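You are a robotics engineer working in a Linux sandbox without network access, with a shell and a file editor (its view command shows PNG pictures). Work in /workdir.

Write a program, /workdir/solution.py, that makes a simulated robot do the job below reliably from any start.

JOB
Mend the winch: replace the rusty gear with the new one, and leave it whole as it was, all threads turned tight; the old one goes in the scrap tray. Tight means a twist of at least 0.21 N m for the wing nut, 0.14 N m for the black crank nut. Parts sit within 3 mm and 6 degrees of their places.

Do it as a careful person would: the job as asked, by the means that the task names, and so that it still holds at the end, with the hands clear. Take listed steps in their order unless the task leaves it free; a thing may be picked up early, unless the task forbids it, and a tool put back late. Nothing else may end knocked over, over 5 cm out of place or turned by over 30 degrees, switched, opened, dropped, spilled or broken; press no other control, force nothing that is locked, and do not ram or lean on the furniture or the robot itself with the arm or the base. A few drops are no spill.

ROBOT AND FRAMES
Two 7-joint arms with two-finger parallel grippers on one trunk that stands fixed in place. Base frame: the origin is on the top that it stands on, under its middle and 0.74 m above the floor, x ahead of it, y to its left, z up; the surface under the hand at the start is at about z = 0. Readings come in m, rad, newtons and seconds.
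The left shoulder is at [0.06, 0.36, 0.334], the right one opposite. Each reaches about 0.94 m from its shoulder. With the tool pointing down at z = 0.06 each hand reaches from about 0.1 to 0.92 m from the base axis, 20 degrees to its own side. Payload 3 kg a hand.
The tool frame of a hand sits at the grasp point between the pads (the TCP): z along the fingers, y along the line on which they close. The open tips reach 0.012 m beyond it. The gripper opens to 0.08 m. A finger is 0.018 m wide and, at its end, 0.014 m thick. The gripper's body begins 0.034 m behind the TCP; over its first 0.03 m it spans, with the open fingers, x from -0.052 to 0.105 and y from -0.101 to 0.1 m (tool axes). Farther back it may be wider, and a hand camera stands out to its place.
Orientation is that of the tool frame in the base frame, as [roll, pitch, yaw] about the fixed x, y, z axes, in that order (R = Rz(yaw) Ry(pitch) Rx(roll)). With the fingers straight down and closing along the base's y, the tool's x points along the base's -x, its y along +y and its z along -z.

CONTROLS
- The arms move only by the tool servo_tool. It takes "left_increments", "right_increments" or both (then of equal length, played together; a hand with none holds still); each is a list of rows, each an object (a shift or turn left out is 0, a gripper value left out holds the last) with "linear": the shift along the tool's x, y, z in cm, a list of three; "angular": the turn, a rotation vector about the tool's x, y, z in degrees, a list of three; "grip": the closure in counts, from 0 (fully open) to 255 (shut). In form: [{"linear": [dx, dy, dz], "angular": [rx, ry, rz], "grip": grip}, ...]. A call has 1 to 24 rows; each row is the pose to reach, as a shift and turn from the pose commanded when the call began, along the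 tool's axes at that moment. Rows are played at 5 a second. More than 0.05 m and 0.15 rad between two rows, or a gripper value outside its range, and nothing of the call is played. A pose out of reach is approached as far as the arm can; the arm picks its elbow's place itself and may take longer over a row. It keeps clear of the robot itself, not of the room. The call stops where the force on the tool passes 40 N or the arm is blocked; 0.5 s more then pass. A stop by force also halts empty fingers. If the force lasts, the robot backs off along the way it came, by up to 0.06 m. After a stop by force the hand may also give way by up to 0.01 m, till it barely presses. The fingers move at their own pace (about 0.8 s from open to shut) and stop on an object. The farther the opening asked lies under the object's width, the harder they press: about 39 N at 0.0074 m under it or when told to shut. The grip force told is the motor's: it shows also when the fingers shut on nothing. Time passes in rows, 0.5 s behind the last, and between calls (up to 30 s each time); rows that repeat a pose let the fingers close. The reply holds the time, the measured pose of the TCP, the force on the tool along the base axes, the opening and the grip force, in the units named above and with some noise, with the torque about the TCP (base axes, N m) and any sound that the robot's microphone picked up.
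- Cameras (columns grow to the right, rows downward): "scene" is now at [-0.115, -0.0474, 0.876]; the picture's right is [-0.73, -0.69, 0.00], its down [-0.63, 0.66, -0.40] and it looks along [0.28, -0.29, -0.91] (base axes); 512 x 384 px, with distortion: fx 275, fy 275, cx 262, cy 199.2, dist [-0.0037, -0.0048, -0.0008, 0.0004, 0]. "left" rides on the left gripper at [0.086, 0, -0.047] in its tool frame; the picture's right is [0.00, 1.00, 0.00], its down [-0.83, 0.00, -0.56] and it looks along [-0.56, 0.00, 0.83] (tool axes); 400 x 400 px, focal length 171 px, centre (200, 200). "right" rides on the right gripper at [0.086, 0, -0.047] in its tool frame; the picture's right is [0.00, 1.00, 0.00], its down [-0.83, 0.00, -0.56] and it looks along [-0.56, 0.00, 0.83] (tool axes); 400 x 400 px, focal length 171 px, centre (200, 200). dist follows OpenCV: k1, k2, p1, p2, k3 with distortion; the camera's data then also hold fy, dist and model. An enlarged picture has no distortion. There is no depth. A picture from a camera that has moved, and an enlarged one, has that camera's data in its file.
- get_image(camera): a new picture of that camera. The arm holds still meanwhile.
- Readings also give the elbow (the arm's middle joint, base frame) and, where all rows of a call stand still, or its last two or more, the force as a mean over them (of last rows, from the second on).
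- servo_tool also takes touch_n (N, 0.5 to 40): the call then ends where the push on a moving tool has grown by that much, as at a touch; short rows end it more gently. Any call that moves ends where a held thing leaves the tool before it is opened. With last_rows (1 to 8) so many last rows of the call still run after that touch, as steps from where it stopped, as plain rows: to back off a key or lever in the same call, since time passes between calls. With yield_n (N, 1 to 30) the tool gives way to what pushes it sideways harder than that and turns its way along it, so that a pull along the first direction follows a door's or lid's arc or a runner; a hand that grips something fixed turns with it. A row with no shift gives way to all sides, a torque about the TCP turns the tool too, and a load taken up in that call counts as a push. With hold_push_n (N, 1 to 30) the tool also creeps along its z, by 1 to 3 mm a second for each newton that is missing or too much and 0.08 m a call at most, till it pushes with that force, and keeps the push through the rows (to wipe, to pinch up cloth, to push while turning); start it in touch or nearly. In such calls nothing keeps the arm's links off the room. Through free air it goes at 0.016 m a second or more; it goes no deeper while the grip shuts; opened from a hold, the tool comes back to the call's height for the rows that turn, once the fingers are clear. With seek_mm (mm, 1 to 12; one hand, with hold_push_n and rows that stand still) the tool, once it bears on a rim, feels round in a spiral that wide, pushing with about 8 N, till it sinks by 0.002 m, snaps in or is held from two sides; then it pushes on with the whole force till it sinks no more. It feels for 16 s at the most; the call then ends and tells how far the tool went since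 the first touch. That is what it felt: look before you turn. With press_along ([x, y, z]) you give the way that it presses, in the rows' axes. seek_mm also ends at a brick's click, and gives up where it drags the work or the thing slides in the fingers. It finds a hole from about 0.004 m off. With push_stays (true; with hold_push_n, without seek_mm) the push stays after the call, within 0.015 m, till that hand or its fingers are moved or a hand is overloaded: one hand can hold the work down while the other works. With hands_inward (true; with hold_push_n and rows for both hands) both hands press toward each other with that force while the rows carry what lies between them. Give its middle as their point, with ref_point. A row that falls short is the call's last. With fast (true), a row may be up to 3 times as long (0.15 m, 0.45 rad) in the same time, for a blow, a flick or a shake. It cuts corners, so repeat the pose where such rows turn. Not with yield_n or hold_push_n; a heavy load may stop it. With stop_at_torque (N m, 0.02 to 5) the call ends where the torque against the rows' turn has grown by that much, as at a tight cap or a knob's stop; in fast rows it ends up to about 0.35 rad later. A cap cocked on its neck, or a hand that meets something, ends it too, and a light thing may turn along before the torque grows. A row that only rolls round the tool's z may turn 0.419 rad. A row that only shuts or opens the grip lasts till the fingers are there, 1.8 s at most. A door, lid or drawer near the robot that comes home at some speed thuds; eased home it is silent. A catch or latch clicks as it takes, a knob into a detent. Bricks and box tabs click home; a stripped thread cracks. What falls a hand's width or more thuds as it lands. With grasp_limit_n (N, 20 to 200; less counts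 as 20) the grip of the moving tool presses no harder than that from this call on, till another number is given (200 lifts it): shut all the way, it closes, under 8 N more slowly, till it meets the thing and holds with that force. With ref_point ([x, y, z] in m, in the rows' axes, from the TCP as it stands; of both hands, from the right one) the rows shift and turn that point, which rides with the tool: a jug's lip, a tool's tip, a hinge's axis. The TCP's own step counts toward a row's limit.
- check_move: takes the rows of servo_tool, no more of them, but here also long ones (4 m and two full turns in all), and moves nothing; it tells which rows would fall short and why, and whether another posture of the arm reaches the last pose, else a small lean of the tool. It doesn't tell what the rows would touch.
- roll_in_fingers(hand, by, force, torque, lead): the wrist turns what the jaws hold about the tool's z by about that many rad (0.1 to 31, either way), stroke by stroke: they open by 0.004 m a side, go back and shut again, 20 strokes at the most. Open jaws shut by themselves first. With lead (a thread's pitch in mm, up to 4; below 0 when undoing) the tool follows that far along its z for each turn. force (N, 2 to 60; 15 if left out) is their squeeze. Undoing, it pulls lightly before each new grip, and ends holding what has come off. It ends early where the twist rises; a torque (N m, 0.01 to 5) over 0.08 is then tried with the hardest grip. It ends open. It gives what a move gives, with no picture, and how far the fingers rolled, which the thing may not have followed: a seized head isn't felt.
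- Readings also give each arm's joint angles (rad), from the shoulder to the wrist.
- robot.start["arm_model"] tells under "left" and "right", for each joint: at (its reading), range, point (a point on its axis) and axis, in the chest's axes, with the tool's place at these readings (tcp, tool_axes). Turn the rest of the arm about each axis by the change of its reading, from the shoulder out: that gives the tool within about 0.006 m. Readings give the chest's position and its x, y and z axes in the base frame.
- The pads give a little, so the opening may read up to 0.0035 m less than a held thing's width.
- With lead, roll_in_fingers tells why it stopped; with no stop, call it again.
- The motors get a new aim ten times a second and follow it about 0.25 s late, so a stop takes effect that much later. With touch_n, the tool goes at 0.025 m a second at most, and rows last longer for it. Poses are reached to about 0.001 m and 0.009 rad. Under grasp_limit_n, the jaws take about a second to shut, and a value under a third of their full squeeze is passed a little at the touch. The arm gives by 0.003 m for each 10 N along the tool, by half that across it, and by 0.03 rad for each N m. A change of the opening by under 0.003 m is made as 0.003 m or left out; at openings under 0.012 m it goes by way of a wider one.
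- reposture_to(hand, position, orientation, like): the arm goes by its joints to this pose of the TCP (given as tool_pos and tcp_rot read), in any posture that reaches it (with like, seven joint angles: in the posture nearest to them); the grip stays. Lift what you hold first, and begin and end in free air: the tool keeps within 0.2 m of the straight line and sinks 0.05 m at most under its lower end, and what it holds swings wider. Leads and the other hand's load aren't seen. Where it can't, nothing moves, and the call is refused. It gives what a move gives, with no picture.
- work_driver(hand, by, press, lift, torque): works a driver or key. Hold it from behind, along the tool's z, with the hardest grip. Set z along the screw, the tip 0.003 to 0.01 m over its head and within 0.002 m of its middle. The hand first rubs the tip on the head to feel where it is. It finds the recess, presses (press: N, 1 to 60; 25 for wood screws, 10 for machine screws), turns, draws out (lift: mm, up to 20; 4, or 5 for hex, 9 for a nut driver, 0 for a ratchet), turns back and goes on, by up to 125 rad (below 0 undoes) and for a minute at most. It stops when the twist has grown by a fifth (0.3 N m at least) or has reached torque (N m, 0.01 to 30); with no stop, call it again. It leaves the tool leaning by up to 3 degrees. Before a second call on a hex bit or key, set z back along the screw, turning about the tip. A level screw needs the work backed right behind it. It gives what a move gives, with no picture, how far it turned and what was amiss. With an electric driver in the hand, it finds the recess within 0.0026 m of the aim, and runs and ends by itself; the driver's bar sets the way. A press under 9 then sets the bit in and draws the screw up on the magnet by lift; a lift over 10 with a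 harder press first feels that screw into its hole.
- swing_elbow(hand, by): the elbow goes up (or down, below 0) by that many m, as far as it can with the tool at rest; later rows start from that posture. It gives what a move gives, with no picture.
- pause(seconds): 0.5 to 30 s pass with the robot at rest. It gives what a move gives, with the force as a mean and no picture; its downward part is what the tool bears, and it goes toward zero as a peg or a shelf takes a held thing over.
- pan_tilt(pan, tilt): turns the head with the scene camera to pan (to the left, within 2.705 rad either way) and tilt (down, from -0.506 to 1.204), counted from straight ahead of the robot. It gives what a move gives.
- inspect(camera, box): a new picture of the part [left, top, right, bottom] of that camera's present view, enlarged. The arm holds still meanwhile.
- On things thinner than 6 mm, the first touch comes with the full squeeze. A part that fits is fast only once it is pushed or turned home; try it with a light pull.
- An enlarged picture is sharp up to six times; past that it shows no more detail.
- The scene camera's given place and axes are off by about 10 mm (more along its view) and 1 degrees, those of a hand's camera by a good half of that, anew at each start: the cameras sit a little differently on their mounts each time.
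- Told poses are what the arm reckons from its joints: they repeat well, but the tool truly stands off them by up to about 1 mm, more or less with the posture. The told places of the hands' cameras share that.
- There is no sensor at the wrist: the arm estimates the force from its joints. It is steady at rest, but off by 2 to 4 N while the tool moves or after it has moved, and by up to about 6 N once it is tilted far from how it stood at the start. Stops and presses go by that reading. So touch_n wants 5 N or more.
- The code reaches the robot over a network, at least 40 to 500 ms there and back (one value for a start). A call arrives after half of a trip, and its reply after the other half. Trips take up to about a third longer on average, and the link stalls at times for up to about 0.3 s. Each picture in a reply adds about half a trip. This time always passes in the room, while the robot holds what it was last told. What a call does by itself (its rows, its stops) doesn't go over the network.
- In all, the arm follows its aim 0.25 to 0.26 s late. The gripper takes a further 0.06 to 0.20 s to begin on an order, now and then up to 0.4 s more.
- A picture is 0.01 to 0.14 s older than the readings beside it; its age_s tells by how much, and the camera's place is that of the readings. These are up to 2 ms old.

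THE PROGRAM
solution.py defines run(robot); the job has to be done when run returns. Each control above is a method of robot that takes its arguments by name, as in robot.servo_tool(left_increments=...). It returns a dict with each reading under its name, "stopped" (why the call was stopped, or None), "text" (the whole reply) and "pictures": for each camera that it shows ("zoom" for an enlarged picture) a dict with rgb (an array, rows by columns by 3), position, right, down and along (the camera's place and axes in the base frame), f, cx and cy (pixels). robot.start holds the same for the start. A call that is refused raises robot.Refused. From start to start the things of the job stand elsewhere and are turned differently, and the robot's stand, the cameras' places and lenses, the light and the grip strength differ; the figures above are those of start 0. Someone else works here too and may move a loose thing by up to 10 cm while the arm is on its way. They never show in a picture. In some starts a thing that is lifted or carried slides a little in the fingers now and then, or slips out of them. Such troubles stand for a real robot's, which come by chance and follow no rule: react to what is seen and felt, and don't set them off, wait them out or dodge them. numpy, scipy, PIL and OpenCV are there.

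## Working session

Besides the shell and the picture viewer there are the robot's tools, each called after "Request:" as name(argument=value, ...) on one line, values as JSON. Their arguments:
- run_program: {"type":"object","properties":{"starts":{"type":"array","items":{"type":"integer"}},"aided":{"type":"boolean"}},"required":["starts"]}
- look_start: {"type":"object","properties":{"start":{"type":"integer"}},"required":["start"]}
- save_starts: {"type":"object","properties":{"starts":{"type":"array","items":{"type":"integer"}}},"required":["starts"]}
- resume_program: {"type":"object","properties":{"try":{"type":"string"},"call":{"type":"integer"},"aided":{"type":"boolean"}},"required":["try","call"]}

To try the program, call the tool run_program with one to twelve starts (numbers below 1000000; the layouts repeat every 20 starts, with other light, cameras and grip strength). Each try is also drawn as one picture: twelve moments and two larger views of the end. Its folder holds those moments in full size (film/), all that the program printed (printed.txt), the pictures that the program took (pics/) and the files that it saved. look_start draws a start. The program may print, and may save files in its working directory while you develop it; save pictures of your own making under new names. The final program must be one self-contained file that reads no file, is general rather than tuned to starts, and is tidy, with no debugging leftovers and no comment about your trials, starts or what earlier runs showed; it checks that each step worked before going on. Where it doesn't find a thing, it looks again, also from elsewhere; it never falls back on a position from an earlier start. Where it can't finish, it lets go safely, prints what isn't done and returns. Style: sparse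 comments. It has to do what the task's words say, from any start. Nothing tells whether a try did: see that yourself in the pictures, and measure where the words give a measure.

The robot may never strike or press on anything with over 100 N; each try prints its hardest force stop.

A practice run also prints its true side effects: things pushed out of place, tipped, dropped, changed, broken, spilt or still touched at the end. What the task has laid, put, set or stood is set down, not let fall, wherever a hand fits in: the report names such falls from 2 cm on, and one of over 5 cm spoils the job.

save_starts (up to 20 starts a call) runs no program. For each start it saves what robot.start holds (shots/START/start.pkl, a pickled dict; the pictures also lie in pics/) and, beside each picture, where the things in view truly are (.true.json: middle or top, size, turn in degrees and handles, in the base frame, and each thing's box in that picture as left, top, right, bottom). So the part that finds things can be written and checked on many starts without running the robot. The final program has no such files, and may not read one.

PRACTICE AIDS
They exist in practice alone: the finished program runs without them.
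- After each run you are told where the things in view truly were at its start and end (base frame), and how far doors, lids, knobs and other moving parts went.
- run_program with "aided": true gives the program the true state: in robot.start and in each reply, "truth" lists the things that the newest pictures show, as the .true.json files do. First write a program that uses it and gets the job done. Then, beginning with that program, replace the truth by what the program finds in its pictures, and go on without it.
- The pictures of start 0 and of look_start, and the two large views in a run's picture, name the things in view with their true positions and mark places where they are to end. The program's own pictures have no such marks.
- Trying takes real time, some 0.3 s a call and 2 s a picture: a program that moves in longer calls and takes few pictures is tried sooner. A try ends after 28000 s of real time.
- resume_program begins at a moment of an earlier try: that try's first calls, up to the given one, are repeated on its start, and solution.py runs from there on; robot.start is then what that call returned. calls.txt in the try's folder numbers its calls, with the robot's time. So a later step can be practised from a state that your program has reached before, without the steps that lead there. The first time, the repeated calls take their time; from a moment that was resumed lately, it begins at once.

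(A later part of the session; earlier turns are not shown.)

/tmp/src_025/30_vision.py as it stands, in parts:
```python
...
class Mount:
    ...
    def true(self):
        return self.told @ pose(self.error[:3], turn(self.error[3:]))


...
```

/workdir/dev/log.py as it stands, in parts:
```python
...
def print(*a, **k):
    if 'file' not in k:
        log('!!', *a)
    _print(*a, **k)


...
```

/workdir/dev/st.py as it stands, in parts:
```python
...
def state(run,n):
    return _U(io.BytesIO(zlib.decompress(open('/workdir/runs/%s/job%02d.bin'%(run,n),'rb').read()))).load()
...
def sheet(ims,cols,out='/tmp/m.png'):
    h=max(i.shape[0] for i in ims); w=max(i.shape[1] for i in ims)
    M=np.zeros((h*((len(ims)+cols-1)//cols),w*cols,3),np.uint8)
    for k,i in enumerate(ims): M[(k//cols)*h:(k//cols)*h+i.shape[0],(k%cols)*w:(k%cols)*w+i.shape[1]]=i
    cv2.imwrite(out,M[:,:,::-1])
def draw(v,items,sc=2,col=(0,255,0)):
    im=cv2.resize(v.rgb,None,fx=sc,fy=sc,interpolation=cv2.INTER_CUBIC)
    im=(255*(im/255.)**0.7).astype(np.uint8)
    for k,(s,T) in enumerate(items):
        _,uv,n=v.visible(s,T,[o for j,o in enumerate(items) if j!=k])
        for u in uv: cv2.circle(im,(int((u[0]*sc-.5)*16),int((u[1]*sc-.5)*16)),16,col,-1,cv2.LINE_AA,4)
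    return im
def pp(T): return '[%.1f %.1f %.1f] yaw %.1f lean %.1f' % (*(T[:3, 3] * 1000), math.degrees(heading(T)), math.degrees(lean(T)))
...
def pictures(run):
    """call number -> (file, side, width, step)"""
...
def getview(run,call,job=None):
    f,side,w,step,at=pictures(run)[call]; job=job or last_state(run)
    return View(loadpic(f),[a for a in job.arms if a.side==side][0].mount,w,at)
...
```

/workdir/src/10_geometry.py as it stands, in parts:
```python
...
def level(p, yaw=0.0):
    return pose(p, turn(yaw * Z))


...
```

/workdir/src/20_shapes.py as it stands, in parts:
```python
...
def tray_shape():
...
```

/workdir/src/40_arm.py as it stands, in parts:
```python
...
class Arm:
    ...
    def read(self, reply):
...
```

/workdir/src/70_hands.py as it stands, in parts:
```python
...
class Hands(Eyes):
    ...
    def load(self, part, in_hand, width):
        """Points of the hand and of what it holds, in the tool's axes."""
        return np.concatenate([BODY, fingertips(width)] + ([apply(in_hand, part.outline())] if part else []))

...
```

```bash
cd /workdir; cat src/80_job.py
```

```text
STROKE = PI / 2  # the wrist turns a nut this far to either side of its middle


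class Job(Hands):
    def __init__(self, robot):
        super().__init__(robot)
        self.arm = None  # the arm that works on the winch

    def slide_winch(self, places, costs):
        """Slides the whole winch over the bench to the cheapest of the places that has a clear way."""
        winch, field = self.winch, self.heights(self.winch)
        foot, start = winch.outline()[::6], winch.pose
        places, costs = places[costs.argsort()[:60]], np.sort(costs)[:60]
        clear = [self.bench.overlap(field, self.sweep(start, place), foot).max() <= max(0.002, self.bench.overlap(field, start[None], foot)[0])
                 for place in places]
        plan = any(clear) and self.choose(winch, places[clear], costs[clear], self.arms)
        if not plan:
            raise Stuck('the winch cannot be moved to where it is needed')
        arm, hold, place = plan
        hold = self.grasp(arm, winch, hold)
        arm.held = winch
        arm.follow(self.sweep(winch.pose, place) @ hold, 0.01, 0.05)
        self.release(arm)
        self.sight(arm, winch)
        if norm((winch.pose - place)[:2, 3]) > 0.015:
            raise Setback('the winch did not follow the hand')

    def sweep(self, start, end):
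        angle = wrap(heading(end) - heading(start))
        return np.array([pose(start[:3, 3] + t * (end - start)[:3, 3], turn(t * angle * Z) @ start[:3, :3]) for t in np.linspace(0, 1, 9)])

    def make_room(self):
        """Chooses the arm for the work; a winch that stands too near the robot is slid clear of it."""
        now = self.winch.pose
        pins = np.array([[-STUD, 0, 0], [STUD, 0, 0], [SPINDLE, 0, 0]])
        swept = np.concatenate([pin + 0.11 * circle(16) + 0.105 * Z for pin in pins])

        def awkward(arm, places):
            crowding = arm.crowding(pins @ places[:, :3, :3].transpose(0, 2, 1) + places[:, None, :3, 3]).max(1)
            return crowding + self.bench.overlap(self.heights(self.winch, margin=0.005), places, swept).clip(0)

        def errands(arm):
            return sum(0.01 * (arm.crowding(thing.pose[:3, 3]) > 0.01) for thing in (self.new, self.tray))

        self.arm = min(self.arms, key=lambda arm: awkward(arm, now[None])[0] + errands(arm))
        if awkward(self.arm, now[None])[0] > 0.015:
            shifts = grid(0.25, 0.0125)
            places = np.array([moved(T, shift) for T in turned(now, (0, -0.35, 0.35)) for shift in shifts])
            costs = np.min([20 * awkward(arm, places) + errands(arm) for arm in self.arms], 0)
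            costs += np.tile(np.linalg.norm(shifts, axis=1), 3) + np.repeat([0, 0.08, 0.08], len(shifts))
            costs += 20 * self.bench.overlap(self.heights(self.winch, margin=0.025), places, self.winch.outline()[::6]).clip(0)
            self.slide_winch(places, costs)
            self.arm = min(self.arms, key=lambda arm: awkward(arm, self.winch.pose[None])[0] + errands(arm))

    def put_back(self):
        off = inverse(self.origin) @ self.winch.pose
        if norm(off[:2, 3]) > 0.025 or abs(heading(off)) > 0.3:
            self.slide_winch(self.origin[None], np.zeros(1))

    def calibrate(self):
        """Fits the camera's mount and the winch to close pictures from three sides."""
        arm, winch, views, poses = self.arm, self.winch, [], []
        for wrist in (-1.7, 0, 1.7):
            self.travel(arm, arm.over(winch.pose[:3, 3] + 0.15 * Z, wrist), 0.04)
            views.append(arm.look(np.r_[winch.corners(), apply(arm.at, fingertips(arm.width))], 0.02))
            self.trace(views[-1], winch)
            poses.append(fit(views[-1:], winch.shape, winch.pose, (0.01, 0.01, 0.01, 0.03, 0.03, 0.2)))
        if max(norm((T - poses[0])[:3, 3]) for T in poses) > 0.015:
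            raise Setback('the winch has moved')
        T = reconcile(views, winch.shape, poses)
        arm.mount.error[:3] += T[2, 3] * arm.mount.told[2, :3]
        winch.pose = level(T[:3, 3] * [1, 1, 0], heading(T))
        for part in [self.crank] + self.wings:
            self.trace_fitted(views[-1], part)
        self.crank.seat = winch.fitted[self.crank]

    def on_axis(self, nut, wrist, height):
        """The tool's pose on a nut that stands that high over its seat."""
        return self.arm.over(apply(self.winch.pose @ nut.seat, nut.grip + height * Z), wrist)

    def spiral(self, nut, start, end, swing, lift=0.0):
        """Poses that turn the hand about the nut's axis and follow its thread."""
        wrists = np.linspace(start, end, 1 + min(24, max(1, math.ceil(abs(end - start) / swing))))[1:]
        return [self.on_axis(nut, wrist, nut.height(wrist - start) + lift) for wrist in wrists]

    def note(self, nut, angle, wrist):
        nut.undone += angle
        seat = inverse(self.winch.pose) @ self.on_axis(nut, wrist, nut.height()) @ inverse(hand(nut.grip, 0))
        self.winch.take(nut, seat)

    def turn_nut(self, nut, start, end, swing=0.32):
        """Turns a nut with the fingers as they are; gives the wrist's angle reached, and whether the twist stopped it."""
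        arm = self.arm
        lead = math.copysign(nut.play * (arm.width > nut.width + 0.005), end - start)
        stopped = arm.play(self.spiral(nut, arm.wrist(arm.goal), end + lead, swing), **({'stop_at_torque': 0.45} if end < start else {}))
        reached = np.clip(arm.wrist(arm.goal) - lead, min(start, end), max(start, end))
        self.note(nut, reached - start, reached)
        if stopped and 'torque' not in stopped:
            raise Setback('the hand was stopped on the %s' % nut.name)
        return reached, bool(stopped)

    def regrip(self, nut, start, end):
        """Lets the nut go, turns back and takes it again for driving."""
        arm, height = self.arm, nut.height()
        rows = [(wrist, 0) for wrist in np.linspace(arm.wrist(arm.goal), start, 3)[1:]]
        rows += [(wrist, nut.hop) for wrist in np.linspace(start, end, 9)]
        rows += [(end, share * nut.hop) for share in (0.6, 0.3, 0, 0)]
        poses = [self.on_axis(nut, wrist, height + above) for wrist, above in rows]
        stopped = arm.play(poses, {1: nut.opening, len(rows) - 1: nut.driving})
        if stopped or (arm.at - arm.goal)[2, 3] > 0.002 or not (nut.driving or arm.grips(nut.width)):
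            raise Setback('the fingers missed the %s' % nut.name)

    def comes_off(self):
        """Tells by a light pull whether the nut in the fingers is free."""
        arm = self.arm
        start, z = arm.goal, arm.at[2, 3]
        for height in (0.003, 0.005):
            arm.play([moved(start, (z - start[2, 3] + height) * Z)] * 2)
            if arm.at[2, 3] - z < height - 0.002:
                arm.play([start])
                return False
        return True

    def grasp_nut(self, nut, wrist):
        """Takes a nut on its thread with the wrist as near to that angle as it goes; gives the angle."""
        arm, holds = self.arm, nut.holds()
        angles = [arm.wrist(self.where(nut) @ hold) for hold in holds]
        self.grasp(arm, nut, holds[np.argmin([abs(angle - wrist) + 10 * (abs(angle) > 2.4) for angle in angles])])
        return arm.wrist(arm.at)

    def unscrew(self, nut):
        """Runs a nut up its thread, and keeps hold of it for the last turn."""
        arm = self.arm
        wrist = self.grasp_nut(nut, -STROKE)
        while nut.undone < 2 * THREAD:
            self.turn_nut(nut, wrist, STROKE)
            if nut.undone > 0.9 * THREAD and arm.grips(nut.width) and self.comes_off():
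                nut.in_hand = inverse(hand(nut.grip, 0))
                return self.lift(arm, nut)
            if nut.driving and nut.undone + PI > 0.9 * THREAD:
                arm.jaws(nut.opening + 0.005)
                wrist = self.grasp_nut(nut, -STROKE)
            else:
                wrist = -STROKE
                self.regrip(nut, STROKE, wrist)
        raise Stuck('the %s does not come off' % nut.name)

    def take_off(self, part):
        if isinstance(part, Nut) and part in self.winch.fitted:
            self.unscrew(part)
        if part in self.winch.fitted or self.arm.held:
            self.park(part, [self.arm], [self.arm])

    def in_tray(self, part):
        return part in self.loose() and (abs(apply(inverse(self.tray.pose) @ part.pose, part.shape.corners()))[:, :2] < [0.078, 0.063]).all()

    def tray_plan(self, arms, anyhow):
        shifts = grid(0.03, 0.015) * [1.5, 1, 1]
        places = np.array([self.tray.pose @ level(shift + 0.003 * Z, yaw) for shift in shifts for yaw in np.arange(12) * PI / 6])
        return self.choose(self.old, places, np.repeat(np.linalg.norm(shifts, axis=1), 12), arms, anyhow)

    def scrap(self):
        """Takes the rusty gear to the tray, by way of the bench if one hand can't do it."""
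        old, tray = self.old, self.tray
        if self.in_tray(old):
            return
        plan = self.tray_plan([self.arm], False)
        if not plan and (old in self.winch.fitted or self.arm.held):
            self.park(old, [self.arm], self.arms)
        plan = plan or self.tray_plan(self.arms, True)
        if not plan:
            self.park(old, self.arms, self.arms, True)
            raise Setback('the scrap tray is hard to reach')
        arm, place = plan[0], inverse(tray.pose) @ self.take_up(old, plan)
        self.travel(arm, moved(tray.pose @ place, 0.05 * Z) @ inverse(old.in_hand))
        self.trace(arm.look(tray.corners(), 0.025), tray)
        self.set_down(arm, tray.pose @ place)
        if not self.in_tray(old):
            raise Setback('the rusty gear is not in the tray')

    def fetch(self, part, seats):
        """Picks a part up; gives the one of these seats that suits the wrist best."""
        places = np.array([self.winch.pose @ seat for seat in seats])
        plan = not part.fallen() and self.choose(part, places, np.zeros(len(places)), [self.arm], seats=True)
        if not plan or plan[0] is not self.arm:
            self.park(part, self.arms, [self.arm] if self.arm.crowding(self.where(part)[:3, 3]) < 0.01 else self.arms, True)
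            raise Setback('the %s had to be moved first' % part.name)
        return inverse(self.winch.pose) @ self.take_up(part, plan)

    def align(self, part, seat, height):
        """Brings the held part that high over its seat, after a look at both."""
        arm, winch = self.arm, self.winch

        def over(above):
            return winch.pose @ moved(seat, (height + above) * Z) @ inverse(part.in_hand)

        aside = 0.1 * winch.pose[:3, 1] * (part is self.plate)  # the plate would hide the winch
        self.travel(arm, min((moved(over(0.022), sign * aside) for sign in (-1, 1)), key=lambda T: arm.strain(T) + 0.1 * T[0, 3]))
        self.trace(arm.look(winch.corners(), 0.025), winch)
        self.go(arm, over(0.022))
        if self.trace_held(arm):
            arm.move(over(0.022))
        if max(arm.lower(over(0.01)), arm.lower(over(0))) > 0.003:
            self.start_over(part, 'met something over the winch')

    def start_over(self, part, reason):
        """Takes the held part back to the bench, to be gripped afresh."""
        self.lift(self.arm, part)
        self.park(part, [self.arm], [self.arm])
        raise Setback('the %s %s' % (part.name, reason))

    def wiggle(self, part, size):
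        """Under a light push, shifts and turns the held part a little every way."""
        arm = self.arm
        middle = arm.goal @ part.in_hand
        sizes = size * np.sin(np.linspace(0.3, PI, 24))
        arm.play([middle @ level(a * np.array([math.cos(1.1 * k), math.sin(1.1 * k), 0]), a / part.lever * math.sin(0.68 * k))
                  @ inverse(part.in_hand) for k, a in enumerate(sizes)], hold_push_n=5)
        arm.goal = moved(arm.goal, ((arm.at - arm.goal)[2, 3] - 0.0015) * Z)
        arm.rise(arm.at[2, 3] + 0.001)

    def is_home(self, part):
        return part in self.winch.fitted and (self.winch.fitted[part] - part.seat)[2, 3] < 0.003

    def put_on(self, part):
        arm, winch = self.arm, self.winch
        seat = level(part.seat[:3, 3], heading(self.crank.seat) if part in (self.crank, self.new) else 0)
        if self.is_home(part) and abs(wrap(heading(winch.fitted[part]) - heading(seat), part.period)) < 0.08:
            return
        seat = self.fetch(part, turned(seat, np.arange(0, 6, part.period)))
        self.align(part, seat, PIN_TOP + 0.002 - seat[2, 3])
        home = winch.pose @ seat @ inverse(part.in_hand)
        for size in (0.0006, 0.001, 0.0015, 0.0015, 0.0025, 0):
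            if arm.lower(moved(home, -0.004 * Z)) < 0.006:
                break
            if not size:
                self.start_over(part, 'does not go home')
            self.wiggle(part, size)
        self.release(arm)
        winch.take(part, seat)
        self.sight(arm, part)
        if not self.is_home(part):
            raise Setback('the %s is not home' % part.name)

    def start_thread(self, nut):
        """Sets a nut on its thread and gives it the first half turn."""
        arm = self.arm
        nut.undone = THREAD
        self.fetch(nut, turned(nut.seat, np.arange(0, 6, nut.period or PI / 6)))
        hold = hand(nut.grip, hand_yaw(inverse(nut.in_hand)))
        self.align(nut, inverse(self.winch.pose) @ self.on_axis(nut, STROKE, 0) @ inverse(hold), nut.height() + 0.004)
        skew = inverse(nut.in_hand @ hold)
        lift = arm.lower(self.on_axis(nut, STROKE, 0) @ skew, 5) - nut.height() - 0.001
        arm.play([T @ skew for T in self.spiral(nut, STROKE, STROKE, 1, lift) + self.spiral(nut, STROKE, -STROKE, 0.2, lift)])
        if self.comes_off():
            self.start_over(nut, 'did not catch the thread')
        arm.held = None
        self.note(nut, -2 * STROKE, -STROKE)

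    def twist(self, nut):
        """How hard the fingers twist the nut: the change of the wrist's reading as they let go."""
        arm = self.arm
        arm.rest()
        loaded = arm.twist
        arm.jaws(nut.opening + 0.005)
        arm.rest()
        return loaded - arm.twist

    def screw_on(self, nut):
        """Runs a nut down its thread, and tightens it in small steps until the measured twist is ample."""
        arm, wanted = self.arm, 1.5 * nut.tight
        if nut in self.winch.fitted and nut.undone > THREAD - STROKE:
            self.unscrew(nut)
        if nut in self.winch.fitted:
            wrist = self.grasp_nut(nut, STROKE)
            arm.jaws(nut.driving)
        else:
            self.start_thread(nut)
            wrist = -STROKE
        twist, stopped = 0.0, False
        while nut.undone > -THREAD / 2:
            if wrist < 0.1 - STROKE:
                self.regrip(nut, wrist, wrist + PI)
                wrist += PI
            running = nut.undone > 0.5 and twist < 0.1 and not stopped
            step = nut.undone - 0.3 if running else 0.06 if stopped else 0.05 + 0.8 * (wanted - max(twist, 0))
            wrist, stopped = self.turn_nut(nut, wrist, max(wrist - step, -STROKE - 0.3 * (not running)), 0.32 if running else 0.06)
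            if not running and not stopped:
                twist = self.twist(nut)
                if twist > wanted:
                    break
                arm.jaws(nut.driving)
        else:
            raise Stuck('the %s does not get tight' % nut.name)
        arm.rise(arm.goal[2, 3] + 0.03)
        if nut.undone > THREAD / 3:
            self.unscrew(nut)
            self.start_over(nut, 'jammed on its thread')

    def steps(self):
        """What is to be done, in order: the words for it, the method and its arguments."""
        steps = [('find the things', self.survey), ('make room', self.make_room), ('measure the winch', self.calibrate)]
        steps += [('take the %s off' % part.name, self.take_off, part) for part in self.stack[::-1]]
        steps += [('scrap the rusty gear', self.scrap)]
        steps += [('fit the %s' % part.name, self.screw_on if isinstance(part, Nut) else self.put_on, part) for part in [self.new] + self.stack]
        return steps + [('put the winch back', self.put_back), ('clear the hands', self.make_way)]

    def recover(self):
        """Gets the hands clear, and finds what was lost."""
        for arm in self.arms:
            arm.goal = arm.at
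            if arm.held is self.winch or not arm.held and arm.at[2, 3] < OVER:
                arm.let_go(0.006)
                arm.rise(OVER)
            elif arm.held:
                self.lift(arm, arm.held)
        for thing in self.loose():
            if thing.lost:
                self.find(thing)

    def do(self, step, *parts):
        for attempt in range(6):
            try:
                if attempt:
                    self.recover()
                return step(*parts)
            except (Setback, self.robot.Refused) as trouble:
                print('Trying again:', trouble)
        raise Stuck('too many setbacks')

    def give_up(self):
        """Puts down what the hands hold, and takes them away."""
        for arm in self.arms:
            if arm.held not in (None, self.winch):
                with contextlib.suppress(Setback, Stuck, self.robot.Refused):
                    self.lift(arm, arm.held)
                    self.park(arm.held, [arm], [arm])
            with contextlib.suppress(Setback, self.robot.Refused):
                if arm.held:
                    arm.lower(moved(arm.goal, -arm.goal[2, 3] * Z))
                arm.let_go(GAP)
                arm.rise(HIGH)


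def run(robot):
    job = Job(robot)
    steps = job.steps()
    for k, (_, *step) in enumerate(steps):
        try:
            job.do(*step)
        except Stuck as trouble:
            job.give_up()
            print('Stopped: %s. Not done: %s.' % (trouble, ', '.join(words for words, *_ in steps[k:])))
            return
    print('The winch is mended.')
```

```bash
cd /workdir; cat dev/log.py dev/st.py dev/show.sh dev/build.sh; ls runs | tail -20; ls runs/026_start105 | head -50; grep -h "twist" runs/026_start105/log.txt | tail -40
```

```text
# ---- development tail: logging and checkpoints ----
import pickle as _pickle, os as _os, traceback as _tb, time as _time
np.set_printoptions(precision=2, suppress=True, linewidth=220)
RESUME = None


class _Log:
    f = None
    calls = 0
    truth = {}
    pic = 0


def log(*a):
    if _Log.f is None:
        _Log.f = open('log.txt', 'w')
    print(*a, file=_Log.f, flush=True)


_print = print


def print(*a, **k):
    if 'file' not in k:
        log('!!', *a)
    _print(*a, **k)


def _pp(T):
    return '[%.1f %.1f %.1f] yaw %.1f lean %.1f' % (*(T[:3, 3] * 1000), math.degrees(heading(T)), math.degrees(lean(T)))


class _Proxy:
    def __init__(self, robot):
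        self._r, self.start, self.Refused = robot, robot.start, robot.Refused

    def __getattr__(self, name):
        def call(**kw):
            r = getattr(self._r, name)(**kw)
            _Log.calls += 1
            side = 'left' if 'left_increments' in kw or kw.get('hand') == 'left' or kw.get('camera') == 'left' else 'right' if name != 'pause' else _Log.side
            _Log.side = side
            opts = {k: (len(v) if k.endswith('increments') else round(v, 3) if isinstance(v, float) else v) for k, v in kw.items()}
            if name == 'pause' and not _Log.every:
                _Log.reply = r
                return r
            s = '  #%d %s %s' % (_Log.calls, name, ' '.join('%s=%s' % (k[:5], v) for k, v in opts.items()))
            if name == 'check_move':
                s += ' ' + r['text'][:160]
            elif side + '_tool_pos' in r and name not in ('inspect', 'get_image'):
                T = pose(r[side + '_tool_pos'], Rotation.from_euler('xyz', r[side + '_tcp_rot']).as_matrix())
                q = r[side + '_joint angles']
                s += ' t%.0f %s f%s tq %.2f w %.1f q3 %.2f q7 %.2f' % (r['clock'], _pp(T @ FLIP), np.array(r[side + '_ft_force']).round(0), r[side + '_wrist_torque'][2], r[side + '_width'] * 1000, q[2], q[6])
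                if r['stopped']:
                    s += ' STOP ' + r['stopped'].replace('the force on the tool changed by as much as was asked', 'touch').replace("the commanded pose now lies on the row's line, as far along as the tool got", 'line').replace('stopped in ', '')[:150]
                s += ''.join(' | ' + l for l in r['text'].split('\n') if not l.startswith(('left', 'right', 'chest', 'head', 'clock', 'stopped', 'truth', 'stops so far')) and l.strip())[:200]
            log(s)
            job = _Log.job
            for arm in job.arms if job and name == 'servo_tool' else ():
                if arm.held and arm.side == side:
                    want = T @ arm.held.in_hand
                    c = arm.held.shape.corners()
                    mid = apply(want, (c.min(0) + c.max(0)) / 2)
                    ts = [t for t in r.get('truth', []) if 'centre' in t and arm.held.name.split()[0] in t['name'] and arm.held.name.split()[-1] == t['name'].split()[-1]]
                    if ts:
                        t = min(ts, key=lambda t: norm(np.array(t['centre']) - mid))
                        d = T[:3, :3].T @ (np.array(t['centre']) - mid) * 1000
                        if norm(d) > 2.5 or abs(t['tilt'] - math.degrees(lean(want))) > 2:
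                            log('        SLID?', t['name'], d.round(1), 'tilt', t['tilt'], 'vs %.1f' % math.degrees(lean(want)))
            seen = {}
            for t in r.get('truth', []):
                if 'centre' in t and any(k in t['name'] for k in ('winch', 'gear', 'nut', 'tray')):
                    seen.setdefault(t['name'], []).append(t)
            for n, ts in seen.items():
                now = ' & '.join('%s y%s t%s z%s' % (t['centre'], t['yaw'], t['tilt'], t['foot_top_z'][0]) for t in ts)
                if now != _Log.truth.get(n) and (name != 'servo_tool' or r['stopped'] or _Log.every):
                    _Log.truth[n] = now
                    log('        T', n, now)
            return r
        return call


_Log.every, _Log.side, _Log.job = False, 'right', None
_match = match


def match(views, shape, poses, *a, **k):
    t = _time.time()
    T, q = _match(views, shape, poses, *a, **k)
    log('     match n%d %s q %.2f (%.1fs)' % (len(shape.edges), _pp(T), q, _time.time() - t))
    return T, q


_support = support


def support(views, shape, T, others=()):
    q = _support(views, shape, T, others)
    if __import__('sys')._getframe(1).f_code.co_name == 'trace_held':
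        log('     nominal q %.2f' % q, _pp(T))
    return q


_reconcile = reconcile


def reconcile(views, shape, poses):
    T = _reconcile(views, shape, poses)
    log('     reconciled', _pp(T), ['%.2f/%.2f' % (_support([v], shape, T), _support([v], v.fingers, v.tool)) for v in views])
    return T


def _trace(cls, name):
    inner = getattr(cls, name)

    def outer(self, *a, **k):
        log('   >', name, *[x.name if isinstance(x, Thing) else x.side if isinstance(x, Arm) else '%.4f' % x if isinstance(x, float) else '' for x in a])
        before = name == 'trace_held' and a[0].held.in_hand
        r = inner(self, *a, **k)
        if name == 'trace_held':
            h = inverse(a[0].held.in_hand) @ FLIP
            d = a[0].held.in_hand @ inverse(before)
            log('     hold', _pp(h), 'slid %s' % r, 'change', d[:3, 3] * 1000, np.degrees(turn_vector(d[:3, :3])), 'world', _pp(a[0].at @ a[0].held.in_hand))
        if name == 'twist':
            log('     twist %.2f at %.0f' % (r, math.degrees(a[0].undone)))
        if name == 'calibrate':
            log('     mount', self.arm.mount.error * 1000, _pp(self.winch.pose))
        if name == 'choose':
            log('     plan', r and (r[0].side, _pp(r[1] @ FLIP), _pp(r[2])))
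        return r
    setattr(cls, name, outer)


for _n in 'choose grasp lift set_down trace_held trace_fitted align slide_winch park find recover wiggle calibrate twist start_thread on_seat on_bench start_over give_up'.split():
    if hasattr(Job, _n):
        _trace(Job, _n)
_do = Job.do


def _state(job):
    import copy
    robot = job.robot
    job.robot = job.arms[0].robot = job.arms[1].robot = None
    mod = __import__('sys').modules
    try:
        return _dump(job)
    finally:
        job.robot = job.arms[0].robot = job.arms[1].robot = robot


class _P(_pickle.Pickler):
    def persistent_id(self, o):
        if isinstance(o, type) and globals().get(o.__name__) is o and o.__name__ in ('Job', 'Arm', 'Mount', 'Bench', 'Shape', 'Thing', 'Part', 'Nut', 'Winch'):
            return o.__name__


class _U(_pickle.Unpickler):
    def persistent_load(self, n):
        return globals()[n]


def _dump(o):
    import io, zlib
    b = io.BytesIO()
    _P(b).dump(o)
    return zlib.compress(b.getvalue())


def _logged_do(self, step, *parts):
    _Log.step += 1
    _Log.job = self
    if _Log.step <= _Log.skip:
        return
    log('== step', _Log.step, step.__name__, *[p.name for p in parts], 'after call', _Log.calls)
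    open('job%02d.bin' % _Log.step, 'wb').write(_state(self))
    return _do(self, step, *parts)


Job.do = _logged_do
_Log.step = _Log.skip = 0
_run, _init = run, Job.__init__


def _resumed_init(self, robot):
    import io, zlib
    self.__dict__.update(_U(io.BytesIO(zlib.decompress(RESUME[0]))).load().__dict__)
    self.robot = self.arms[0].robot = self.arms[1].robot = robot
    _Log.skip, _Log.calls = RESUME[1] - 1, RESUME[2]


def run(robot):
    if RESUME:
        Job.__init__ = _resumed_init
    try:
        _run(_Proxy(robot))
    except Exception:
        log(_tb.format_exc())
        print(_tb.format_exc()[-600:])
    print('steps', _Log.step)
import glob,json,sys,os,pickle,zlib,io
for _f in sorted(glob.glob('/workdir/src/*.py')):
    exec(compile(open(_f).read(),_f,'exec'),globals())
np.set_printoptions(precision=4,suppress=True,linewidth=200)
class _U(pickle.Unpickler):
    def persistent_load(self,n): return globals()[n]
def state(run,n):
    return _U(io.BytesIO(zlib.decompress(open('/workdir/runs/%s/job%02d.bin'%(run,n),'rb').read()))).load()
def loadpic(f):
    f=f.replace('.png','').replace('.json','')
    if not f.startswith('/'): f='/workdir/runs/'+f
    p=json.load(open(f+'.json')); p={k:(np.array(v) if isinstance(v,list) else v) for k,v in p.items()}
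    p['rgb']=cv2.imread(f+'.png')[:,:,::-1].copy(); p['name']=f
    return p
def sheet(ims,cols,out='/tmp/m.png'):
    h=max(i.shape[0] for i in ims); w=max(i.shape[1] for i in ims)
    M=np.zeros((h*((len(ims)+cols-1)//cols),w*cols,3),np.uint8)
    for k,i in enumerate(ims): M[(k//cols)*h:(k//cols)*h+i.shape[0],(k%cols)*w:(k%cols)*w+i.shape[1]]=i
    cv2.imwrite(out,M[:,:,::-1])
def draw(v,items,sc=2,col=(0,255,0)):
    im=cv2.resize(v.rgb,None,fx=sc,fy=sc,interpolation=cv2.INTER_CUBIC)
    im=(255*(im/255.)**0.7).astype(np.uint8)
    for k,(s,T) in enumerate(items):
        _,uv,n=v.visible(s,T,[o for j,o in enumerate(items) if j!=k])
        for u in uv: cv2.circle(im,(int((u[0]*sc-.5)*16),int((u[1]*sc-.5)*16)),16,col,-1,cv2.LINE_AA,4)
    return im
def pp(T): return '[%.1f %.1f %.1f] yaw %.1f lean %.1f' % (*(T[:3, 3] * 1000), math.degrees(heading(T)), math.degrees(lean(T)))
import re
def pictures(run):
    """call number -> (file, side, width, step)"""
    files=sorted((f for f in glob.glob('/workdir/runs/%s/pics/*.png'%run) if not os.path.basename(f).startswith('000')),key=lambda f:int(os.path.basename(f).split('_')[0]))
    out={}; at={}; w={'left':.08,'right':.08}; step=0; calls=[]
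    for l in open('/workdir/runs/%s/log.txt'%run):
        if l.startswith('== step'): step=int(l.split()[2])
        m=re.match(r'  #(\d+) (\w+) (\w+)=(\w+)',l)
        if not m: continue
        if m[2]=='servo_tool':
            x=re.search(r' w ([-\d.]+)',l)
            if x: w[m[3].strip('_')]=float(x[1])/1000
            x=re.search(r' t\d+ \[(.*?)\]',l)
            if x: at[m[3].strip('_')]=np.array(x[1].split(),float)/1000
        if m[2] in('inspect','get_image'): calls.append((int(m[1]),m[4],w.get(m[4]),step,at.get(m[4])))
    for f,c in zip(files[len(files)-len(calls):],calls): out[c[0]]=(f,)+c[1:]
    return out
def last_state(run):
    return state(run,int(sorted(glob.glob('/workdir/runs/%s/job*.bin'%run))[-1][-6:-4]))
def getview(run,call,job=None):
    f,side,w,step,at=pictures(run)[call]; job=job or last_state(run)
    return View(loadpic(f),[a for a in job.arms if a.side==side][0].mount,w,at)
Shape.roughness=0.00025
def rectify(v,T,a,b,px=0.0001,grid=0.005):
    xs=np.arange(a[0],a[1],px); ys=np.arange(b[0],b[1],px)
    P=np.stack(np.broadcast_arrays(xs[None],ys[:,None],0*xs[None]),-1)
    im=sample(v.rgb,v.project(apply(T,P))); im=(255*(im/255.)**0.6).astype(np.uint8); o=im.copy()
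    for k in range(-100,100):
        x=int((k*grid-a[0])/px); y=int((k*grid-b[0])/px)
        cv2.line(o,(x,0),(x,len(ys)),(0,255,0) if k else (255,0,0),1); cv2.line(o,(0,y),(len(xs),y),(0,255,0) if k else (255,0,0),1)
    im=cv2.addWeighted(im,0.75,o,0.25,0)
    for k in range(-100,100,2):
        x=int((k*grid-a[0])/px); y=int((k*grid-b[0])/px)
        cv2.putText(im,'%g'%round(k*grid*1000),(x,12),0,0.4,(255,255,0)); cv2.putText(im,'%g'%round(k*grid*1000),(0,y),0,0.4,(255,255,0))
    return im
#!/bin/bash
# show.sh run first-step [last-step]: condensed log
awk -v a="$2" -v b="${3:-$2}" '/^== step/{s=$3} s>=a&&s<=b' /workdir/runs/$1/log.txt | sed -e 's/servo_tool //; s/ lean / l/; s/ yaw / y/; s/  */ /g; s/ q3 [-0-9.]*//; s/ (right hand)//; s/ (left hand)//' | cut -c1-${W:-170}
#!/bin/bash
# build.sh [extra files...]: src layers plus extras -> solution.py
cd /workdir; cat src/*.py "$@" > solution.py; python3 -m py_compile solution.py && wc -l solution.py
021_start7
022_start10
022_start12
022_start16
022_start5
023_start12
023_start16
024_start12
025_start10
025_start12
025_start16
025_start21
025_start23
025_start5
026_start102
026_start105
026_start107
026_start110
026_start112
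026_start116
calls.txt
film
film.png
job01.bin
job02.bin
job03.bin
job04.bin
job05.bin
job06.bin
job07.bin
job08.bin
job09.bin
job10.bin
job11.bin
job12.bin
job13.bin
job14.bin
job15.bin
job16.bin
job17.bin
log.txt
pics
printed.txt
solution.py
   > twist wing nut
     twist 0.00 at -0
   > twist wing nut
     twist 0.25 at -17
   > twist wing nut
     twist 0.39 at -23
   > twist wing nut
     twist 0.00 at -0
   > twist wing nut
     twist 0.33 at -17
   > twist black nut
     twist 0.21 at 5
   > twist black nut
     twist 0.12 at 2
   > twist black nut
     twist 0.30 at -5
```

```bash
cd /workdir; W=170 dev/show.sh 026_start105 12 | tail -42; W=170 dev/show.sh 026_start105 15 | tail -32; grep -h "^     twist" runs/026_start102/log.txt
```

```text
 T wing nut [0.343, 0.271, 0.073] y20.0 t0 z0.064
 #341 right=17 t642 [343.4 272.3 90.5] y20.2 l1.1 f[1. 0. 3.] tq 0.15 w 2.0 q7 0.51
 #342 right=2 t643 [343.4 272.2 90.5] y20.2 l1.2 f[ 3. 4. -5.] tq 0.17 w 2.0 q7 0.51
 #343 right=1 t644 [343.4 272.3 90.5] y20.2 l1.2 f[1. 0. 3.] tq 0.15 w 2.0 q7 0.51
 #344 right=15 t647 [342.4 272.1 88.0] y-159.0 l0.1 f[1. 1. 2.] tq 0.11 w 13.9 q7 -2.33
 #345 right=12 stop_=0.45 t650 [342.8 271.2 87.4] y-8.3 l0.1 f[2. 0. 1.] tq 0.15 w 11.2 q7 0.96
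 #346 right=15 t654 [342.4 271.6 87.1] y-159.3 l0.1 f[-1. -0. 1.] tq -0.10 w 14.5 q7 -2.34
 #347 right=12 stop_=0.45 t658 [342.4 271.7 86.4] y-8.1 l0.2 f[ 1. -2. 2.] tq -0.01 w 14.3 q7 0.95
 #348 right=15 t662 [342.0 272.1 86.6] y-159.2 l0.4 f[0. 2. 1.] tq 0.03 w 13.9 q7 -2.33
 #349 right=12 stop_=0.45 t665 [342.5 271.3 86.2] y-8.2 l0.1 f[ 3. -0. 2.] tq 0.15 w 14.3 q7 0.95
 #350 right=15 t668 [342.0 271.8 85.9] y-159.3 l0.1 f[ 0. -0. 2.] tq 0.03 w 13.9 q7 -2.33
 #351 right=12 stop_=0.45 t671 [342.5 271.5 85.4] y-8.1 l0.1 f[2. 0. 2.] tq 0.06 w 14.1 q7 0.94
 #352 right=15 t675 [342.5 271.7 85.8] y-159.4 l0.1 f[1. 0. 2.] tq 0.05 w 13.9 q7 -2.35
 #353 right=12 stop_=0.45 t678 [342.7 271.2 85.4] y-8.3 l0.1 f[ 2. -1. -0.] tq 0.20 w 14.3 q7 0.94
 #354 right=15 t681 [342.2 272.0 85.5] y-159.1 l0.1 f[-1. 0. 1.] tq 0.11 w 13.9 q7 -2.37
 #355 right=12 stop_=0.45 t684 [342.2 271.9 84.7] y-8.1 l0.2 f[ 0. -2. 1.] tq 0.11 w 14.3 q7 0.93
 #356 right=15 t688 [341.8 272.0 84.8] y-159.4 l0.2 f[-2. -1. 2.] tq 0.12 w 13.9 q7 -2.36
 #357 right=12 stop_=0.45 t691 [342.5 271.4 84.3] y-8.2 l0.1 f[ 1. -2. 1.] tq 0.02 w 14.1 q7 0.93
 #358 right=15 t695 [342.7 272.0 84.2] y-159.0 l0.1 f[ 0. -1. 0.] tq 0.04 w 13.9 q7 -2.38
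 #359 right=12 stop_=0.45 t698 [342.9 271.4 83.9] y-8.3 l0.2 f[ 2. -2. 1.] tq 0.17 w 14.1 q7 0.92
 #360 right=15 t701 [342.7 271.9 83.6] y-159.0 l0.1 f[1. 1. 1.] tq 0.05 w 13.9 q7 -2.39
 #361 right=12 stop_=0.45 t704 [342.9 271.6 83.5] y-8.2 l0.2 f[ 3. -3. -1.] tq 0.08 w 14.3 q7 0.92
 #362 right=15 t708 [342.5 272.1 83.5] y-159.2 l0.1 f[-1. -0. 1.] tq 0.07 w 13.9 q7 -2.38
 #363 right=12 stop_=0.45 t711 [342.6 271.5 82.8] y-8.0 l0.1 f[ 2. -1. 2.] tq 0.03 w 14.1 q7 0.92
 #364 right=15 t714 [342.2 272.2 83.0] y-159.0 l0.1 f[ 0. 0. -0.] tq 0.06 w 13.9 q7 -2.40
 #365 right=11 stop_=0.45 t717 [343.4 271.9 82.8] y8.8 l0.3 f[ 2. -0. 1.] tq 0.04 w 14.1 q7 0.64
 #366 right=6 stop_=0.45 t720 [342.0 272.2 82.4] y-7.7 l0.1 f[0. 0. 0.] tq -0.03 w 15.0 q7 0.90
 > twist wing nut
 #368 right=1 t722 [342.3 272.1 82.3] y-7.7 l0.1 f[0. 1. 0.] tq -0.03 w 19.0 q7 0.90
 twist 0.00 at -0
 #370 right=1 t724 [342.4 271.9 82.2] y-7.7 l0.1 f[ 1. -1. 0.] tq 0.00 w 14.1 q7 0.90
 #371 right=15 t728 [342.4 272.0 82.5] y-159.3 l0.1 f[-1. 1. 2.] tq 0.14 w 13.9 q7 -2.40
 #372 right=14 stop_=0.45 t731 [342.6 271.6 82.2] y155.1 l0.2 f[-1. 0. -0.] tq 0.42 w 13.3 q7 -1.69
 > twist wing nut
 #374 right=1 t733 [342.6 271.6 82.2] y155.0 l0.2 f[-2. 0. 0.] tq 0.12 w 18.4 q7 -1.69
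 twist 0.25 at -17
 #376 right=1 t735 [342.7 271.6 82.2] y155.1 l0.2 f[-2. 0. 1.] tq 0.17 w 13.9 q7 -1.69
 #377 right=2 stop_=0.45 t737 [342.4 271.6 82.3] y149.8 l0.2 f[ 1. -1. -0.] tq 0.43 w 13.4 q7 -1.60
 > twist wing nut
 #379 right=1 t739 [342.5 271.6 82.2] y148.8 l0.1 f[1. 0. 1.] tq 0.03 w 19.2 q7 -1.59
 twist 0.39 at -23
 #381 right=1 t741 [342.5 271.9 112.3] y148.8 l0.1 f[-1. 2. 2.] tq 0.02 w 19.2 q7 -1.57
 #506 right=15 t973 [334.4 167.0 118.7] y-162.7 l0.1 f[-1. 0. 0.] tq 0.11 w 28.2 q7 -2.38
 #507 right=10 stop_=0.45 t975 [334.3 166.8 118.0] y17.3 l0.2 f[-0. -2. 1.] tq 0.02 w 28.2 q7 0.47
 #508 right=15 t979 [334.7 167.0 118.0] y-162.3 l0.2 f[ 2. -0. 1.] tq 0.15 w 28.4 q7 -2.38
 #509 right=10 stop_=0.45 t982 [333.9 166.8 117.4] y17.2 l0.2 f[-0. -2. 1.] tq 0.08 w 28.2 q7 0.47
 #510 right=15 t986 [335.1 167.0 117.0] y-162.7 l0.1 f[ 0. -0. 1.] tq 0.09 w 28.6 q7 -2.38
 #511 right=10 stop_=0.45 t988 [333.7 166.5 116.4] y17.1 l0.1 f[-4. -4. 1.] tq 0.07 w 28.6 q7 0.48
 #512 right=15 t993 [334.5 167.0 116.8] y-162.4 l0.1 f[-1. -1. 3.] tq 0.02 w 28.4 q7 -2.38
 #513 right=10 stop_=0.45 t996 [334.1 166.8 116.2] y17.1 l0.2 f[-1. -2. 1.] tq 0.02 w 28.4 q7 0.47
 #514 right=15 t1000 [334.9 167.1 116.3] y-162.5 l0.1 f[ 1. -2. 2.] tq 0.05 w 28.4 q7 -2.38
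 #515 right=9 stop_=0.45 t1002 [333.8 166.4 115.9] y34.6 l0.0 f[-4. -3. 3.] tq 0.21 w 28.4 q7 0.20
 #516 right=4 stop_=0.45 t1003 [333.7 166.5 115.8] y22.5 l0.1 f[-3. -4. 2.] tq 0.30 w 28.4 q7 0.39
 > twist black nut
 #518 right=1 t1006 [333.7 166.6 115.7] y22.4 l0.1 f[-0. 0. 1.] tq 0.01 w 45.2 q7 0.39
 twist 0.21 at 5
 #520 right=1 t1008 [333.7 166.6 115.9] y22.4 l0.1 f[-0. -0. 2.] tq 0.04 w 28.4 q7 0.39
 #521 right=15 t1012 [334.8 167.2 115.7] y-158.0 l0.3 f[-0. 1. 1.] tq 0.14 w 28.2 q7 -2.44
 #522 right=1 stop_=0.45 t1013 [334.8 167.2 115.7] y-160.3 l0.4 f[1. 1. 1.] tq 0.38 w 28.2 q7 -2.40
 > twist black nut
 #524 right=1 t1016 [334.8 167.2 115.6] y-160.4 l0.2 f[-1. 1. 0.] tq 0.17 w 45.2 q7 -2.40
 twist 0.12 at 2
 #526 right=1 t1018 [334.8 167.2 115.8] y-160.4 l0.3 f[-1. 1. 0.] tq 0.18 w 28.2 q7 -2.40
 #527 right=3 stop_=0.45 t1020 [334.9 167.1 115.9] y-164.6 l0.2 f[1. 1. 2.] tq 0.18 w 28.2 q7 -2.33 STOP row 3: the torque grew by the amount asked; the commanded pose is
 T new gear [0.334, 0.167, 0.056] y84.0 t0 z0.012
 T winch cover plate [0.337, 0.197, 0.06] y-95.0 t0 z0.054
 T winch crank [0.369, 0.164, 0.106] y-96.0 t2 z0.08
 T wing nut [0.343, 0.272, 0.068] y0.0 t0 z0.058 & [0.331, 0.12, 0.068] y-1.0 t0 z0.058
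 T black crank nut [0.334, 0.167, 0.108] y81.0 t0 z0.1
 #528 right=2 stop_=0.45 t1020 [334.6 167.0 115.9] y-167.1 l0.4 f[1. 0. 1.] tq 0.40 w 28.1 q7 -2.29
 > twist black nut
 #530 right=1 t1023 [334.6 167.0 115.8] y-167.6 l0.2 f[0. 0. 2.] tq 0.10 w 45.1 q7 -2.29
 twist 0.30 at -5
 #532 right=2 t1025 [334.2 167.2 146.1] y-167.5 l0.4 f[-0. 1. 0.] tq 0.10 w 45.1 q7 -2.28
     twist 0.07 at -0
     twist 0.20 at -14
     twist 0.24 at -22
     twist 0.31 at -29
     twist 0.44 at -32
     twist 0.00 at -0
     twist 0.06 at -17
     twist 0.01 at -29
     twist 0.45 at -43
     twist 0.52 at -9
```

```bash
cd /workdir; W=190 dev/show.sh 026_start110 9 | head -70; python3 - <<'E'
exec(open('dev/st.py').read())
P=pictures('026_start110')
for c,v in P.items():
    if v[3]==9: print(c,v)
E
```

```text
== step 9 scrap after call 246
 > choose rusty gear 
 #247 check_move right=21 right hand would fall short: row 18, 19, 20, 21 (row 18: joint 4 at its end (1 is at the shoulder); short by 0.019 m and 0.035 rad; another posture of the arm r
 #248 check_move right=21 right hand would fall short: row 18, 19, 20, 21 (row 18: joint 4 at its end (1 is at the shoulder); short by 0.019 m and 0.035 rad; another posture of the arm r
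 #249 check_move right=21 right hand would fall short: row 18, 19, 20, 21 (row 18: joint 4 at its end (1 is at the shoulder); short by 0.019 m and 0.07 rad; another posture of the arm re
 #250 check_move right=21 right hand would fall short: row 18, 19, 20, 21 (row 18: joint 4 at its end (1 is at the shoulder); short by 0.019 m and 0.0 rad; another posture of the arm rea
 #251 check_move right=21 right hand would fall short: row 18, 19, 20, 21 (row 18: joint 4 at its end (1 is at the shoulder); short by 0.017 m and 0.087 rad; another posture of the arm r
 #252 check_move right=21 right hand would fall short: row 18, 19, 20, 21 (row 18: joint 4 at its end (1 is at the shoulder); short by 0.017 m and 0.087 rad; another posture of the arm r
 #253 check_move right=21 right hand would fall short: row 18, 19, 20, 21 (row 18: joint 4 at its end (1 is at the shoulder); short by 0.017 m and 0.122 rad; another posture of the arm r
 #254 check_move right=21 right hand would fall short: row 18, 19, 20, 21 (row 18: joint 4 at its end (1 is at the shoulder); short by 0.019 m and 0.07 rad; another posture of the arm re
 plan None
 > park rusty gear 
 > choose rusty gear 
 plan ('right', '[0.0 0.0 85.0] y90.0 l0.0', '[470.0 -60.0 0.0] yaw -90.0 lean 0.0')
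 > grasp right rusty gear 
 #255 right=3 t527 [390.5 249.4 134.8] y90.0 l0.3 f[-2. 0. -1.] tq 0.12 w 65.9 q7 -0.39
 #256 right=8 t529 [366.2 36.8 134.9] y68.0 l0.4 f[-1. 0. 0.] tq 0.08 w 30.7 q7 -0.23
 #258 inspect camer=right box=[116, 69, 361, 314]
 match n792 [339.3 48.5 0.0] y-21.9 l0.0 q 0.84 (0.3s)
 > trace_fitted rusty gear
 match n228 [366.2 37.6 11.8] y-20.7 l0.1 q 0.72 (0.0s)
 #259 right=1 t532 [366.3 37.4 134.9] y69.1 l0.3 f[-2. 0. 0.] tq -0.09 w 30.7 q7 -0.24
 #260 right=8 touch=8 t534 [366.3 37.7 97.2] y69.1 l0.3 f[-1. -0. 1.] tq 0.02 w 30.7 q7 -0.21
 #261 right=1 t536 [366.1 37.6 96.8] y69.1 l0.2 f[-1. 0. 0.] tq 0.07 w 17.0 q7 -0.21
 > lift right rusty gear
 #262 right=22 touch=12 t541 [366.0 37.1 205.6] y69.1 l0.3 f[-1. -0. -2.] tq -0.08 w 17.0 q7 -0.29
 > set_down right 
 #263 right=10 t543 [469.5 -60.7 99.5] y0.2 l0.2 f[-2. 1. -2.] tq 0.12 w 17.0 q7 0.61
 > trace_held right
 #265 inspect camer=right box=[132, 159, 298, 325]
 T rusty gear [0.47, -0.06, 0.059] y-90.0 t0 z0.015
 nominal q 0.57 [469.4 -60.5 15.1] y-90.2 l0.1
 match n228 [469.3 -60.6 15.0] y-90.2 l0.2 q 0.61 (0.3s)
 hold [-0.0 -0.1 84.8] y90.0 l0.1 slid False change [ 0. 0. -0.] [0. 0. 0.] world [469.3 -60.4 15.1] yaw -90.2 lean 0.2
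 #266 right=1 t546 [469.4 -60.7 99.9] y-0.2 l0.2 f[-2. -0. -1.] tq 0.12 w 17.0 q7 0.61
 #267 right=5 touch=6 t548 [469.6 -60.7 84.7] y-0.2 l0.2 f[ 0. 1. -1.] tq 0.14 w 17.0 q7 0.61 STOP row 5: touch; line
 T rusty gear [0.469, -0.061, 0.044] y-90.0 t0 z0.0
 #268 right=1 t549 [469.7 -60.6 84.8] y-0.2 l0.2 f[-1. 1. 1.] tq 0.09 w 31.1 q7 0.61
 #269 right=1 t550 [469.3 -60.7 114.2] y-0.2 l0.2 f[-1. 0. -1.] tq -0.05 w 31.1 q7 0.62
 #271 inspect camer=right box=[143, 144, 282, 283]
 T rusty gear [0.469, -0.06, 0.044] y-90.0 t0 z0.0
 match n228 [468.9 -60.7 -0.0] y-90.4 l0.0 q 0.60 (0.2s)
 > choose rusty gear 
 plan ('left', '[0.0 0.0 86.9] y90.0 l20.1', '[151.5 -189.7 3.0] yaw 154.7 lean 0.0')
 > grasp left rusty gear 
 #272 right=1 t552 [469.3 -60.5 135.5] y-0.2 l0.2 f[-1. 2. 0.] tq -0.01 w 31.1 q7 0.62
 #273 right=23 t558 [303.2 -612.0 329.9] y-0.8 l0.3 f[-1. 1. 0.] tq -0.19 w 31.1 q7 -0.45
 #274 swing_elbow hand=right by=0.2 t559 [303.2 -611.7 329.7] y-0.8 l0.2 f[-0. -0. 0.] tq 0.03 w 31.1 q7 -0.60
 #275 left_=24 t564 [467.3 -60.6 134.4] y-0.6 l20.0 f[ 0. 1. -1.] tq -0.03 w 30.3 q7 1.44
 #277 inspect camer=left box=[114, 97, 266, 249]
 match n228 [469.5 -59.9 -0.0] y-90.1 l0.0 q 0.64 (0.2s)
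 #278 left_=1 t567 [467.5 -59.4 134.2] y-0.6 l20.1 f[1. 0. 1.] tq -0.18 w 30.3 q7 1.44
 #279 left_=10 touch=8 t570 [467.7 -59.5 86.1] y-0.6 l20.1 f[-0. -2. 0.] tq -0.20 w 30.3 q7 1.55
 #280 left_=1 t571 [467.6 -59.6 86.2] y-0.6 l20.1 f[-0. -2. 0.] tq -0.24 w 17.0 q7 1.55
 > lift left rusty gear
 #281 left_=3 touch=12 t572 [467.2 -59.7 97.7] y-0.6 l20.1 f[ 0. -2. -3.] tq -0.04 w 17.0 q7 1.52
 #282 left_=17 t576 [151.5 -187.6 139.9] y-115.1 l20.0 f[-0. -1. -3.] tq -0.29 w 17.0 q7 -0.16
 #283 swing_elbow hand=left by=0.2 t578 [151.9 -187.2 138.9] y-115.5 l20.0 f[ 0. 1. -4.] tq -0.19 w 17.0 q7 -0.73
 T rusty gear [0.151, -0.189, 0.097] y155.0 t0 z0.053
 #285 inspect camer=left box=[29, 0, 351, 322]
 T rusty gear [0.151, -0.19, 0.097] y155.0 t0 z0.053
 match n438 [152.4 -191.2 -0.0] y155.5 l0.0 q 0.38 (0.3s)
 match n438 [152.9 -190.2 -0.0] y156.6 l0.0 q 0.37 (0.3s)
!! Trying again: the scrap tray is not where it was
 > recover
 > lift left rusty gear
 #286 left_=3 touch=12 t581 [151.9 -187.4 151.2] y-115.5 l20.0 f[ 0. 0. -3.] tq -0.14 w 17.0 q7 -0.74
 > find scrap tray
 #287 left_=4 t583 [150.9 -189.0 195.7] y-125.0 l1.0 f[-0. -1. -1.] tq -0.01 w 17.0 q7 -0.65
 #288 swing_elbow hand=left by=0.2 t584 [151.2 -189.1 195.6] y-124.9 l1.2 f[-0. -0. -1.] tq 0.00 w 17.0 q7 -0.65
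258 ('/workdir/runs/026_start110/pics/297_zoom.png', 'right', 0.030699999999999998, 9, array([0.3662, 0.0368, 0.1349]))
265 ('/workdir/runs/026_start110/pics/305_zoom.png', 'right', 0.017, 9, array([ 0.4695, -0.0607,  0.0995]))
271 ('/workdir/runs/026_start110/pics/311_zoom.png', 'right', 0.031100000000000003, 9, array([ 0.4693, -0.0607,  0.1142]))
277 ('/workdir/runs/026_start110/pics/317_zoom.png', 'left', 0.0303, 9, array([ 0.4673, -0.0606,  0.1344]))
285 ('/workdir/runs/026_start110/pics/326_zoom.png', 'left', 0.017, 9, array([ 0.1515, -0.1876,  0.1399]))
290 ('/workdir/runs/026_start110/pics/331_zoom.png', 'left', 0.017, 9, array([ 0.1509, -0.189 ,  0.1957]))
292 ('/workdir/runs/026_start110/pics/333_zoom.png', 'left', 0.017, 9, array([ 0.1509, -0.189 ,  0.1957]))
294 ('/workdir/runs/026_start110/pics/335_zoom.png', 'left', 0.017, 9, array([ 0.1509, -0.189 ,  0.1957]))
299 ('/workdir/runs/026_start110/pics/340_zoom.png', 'left', 0.017, 9, array([ 0.1593, -0.1849,  0.1395]))
```

```bash
cd /workdir; python3 - <<'E'
exec(open('dev/st.py').read())
job=state('026_start110',9)
v=getview('026_start110',285,job); v2=getview('026_start110',290,job)
print(pp(job.tray.pose))
T=level([.1524,-.1912,0],math.radians(155.5))
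a=draw(v,[(tray_shape(),T)],2); b=cv2.resize(v.rgb,None,fx=2,fy=2)
sheet([a,b],2)
import json
print([t for t in json.load(open(glob.glob('shots/10/*left.true.json')[0] if glob.glob('shots/10/*left.true.json') else glob.glob('shots/10/*.true.json')[0])) if 'tray' in str(t)])
E
ls shots/10 | head
```

```text
[151.5 -189.7 -0.0] yaw 154.7 lean 0.0
pics
start.pklTraceback (most recent call last):
  File "<stdin>", line 9, in <module>
IndexError: list index out of range
```

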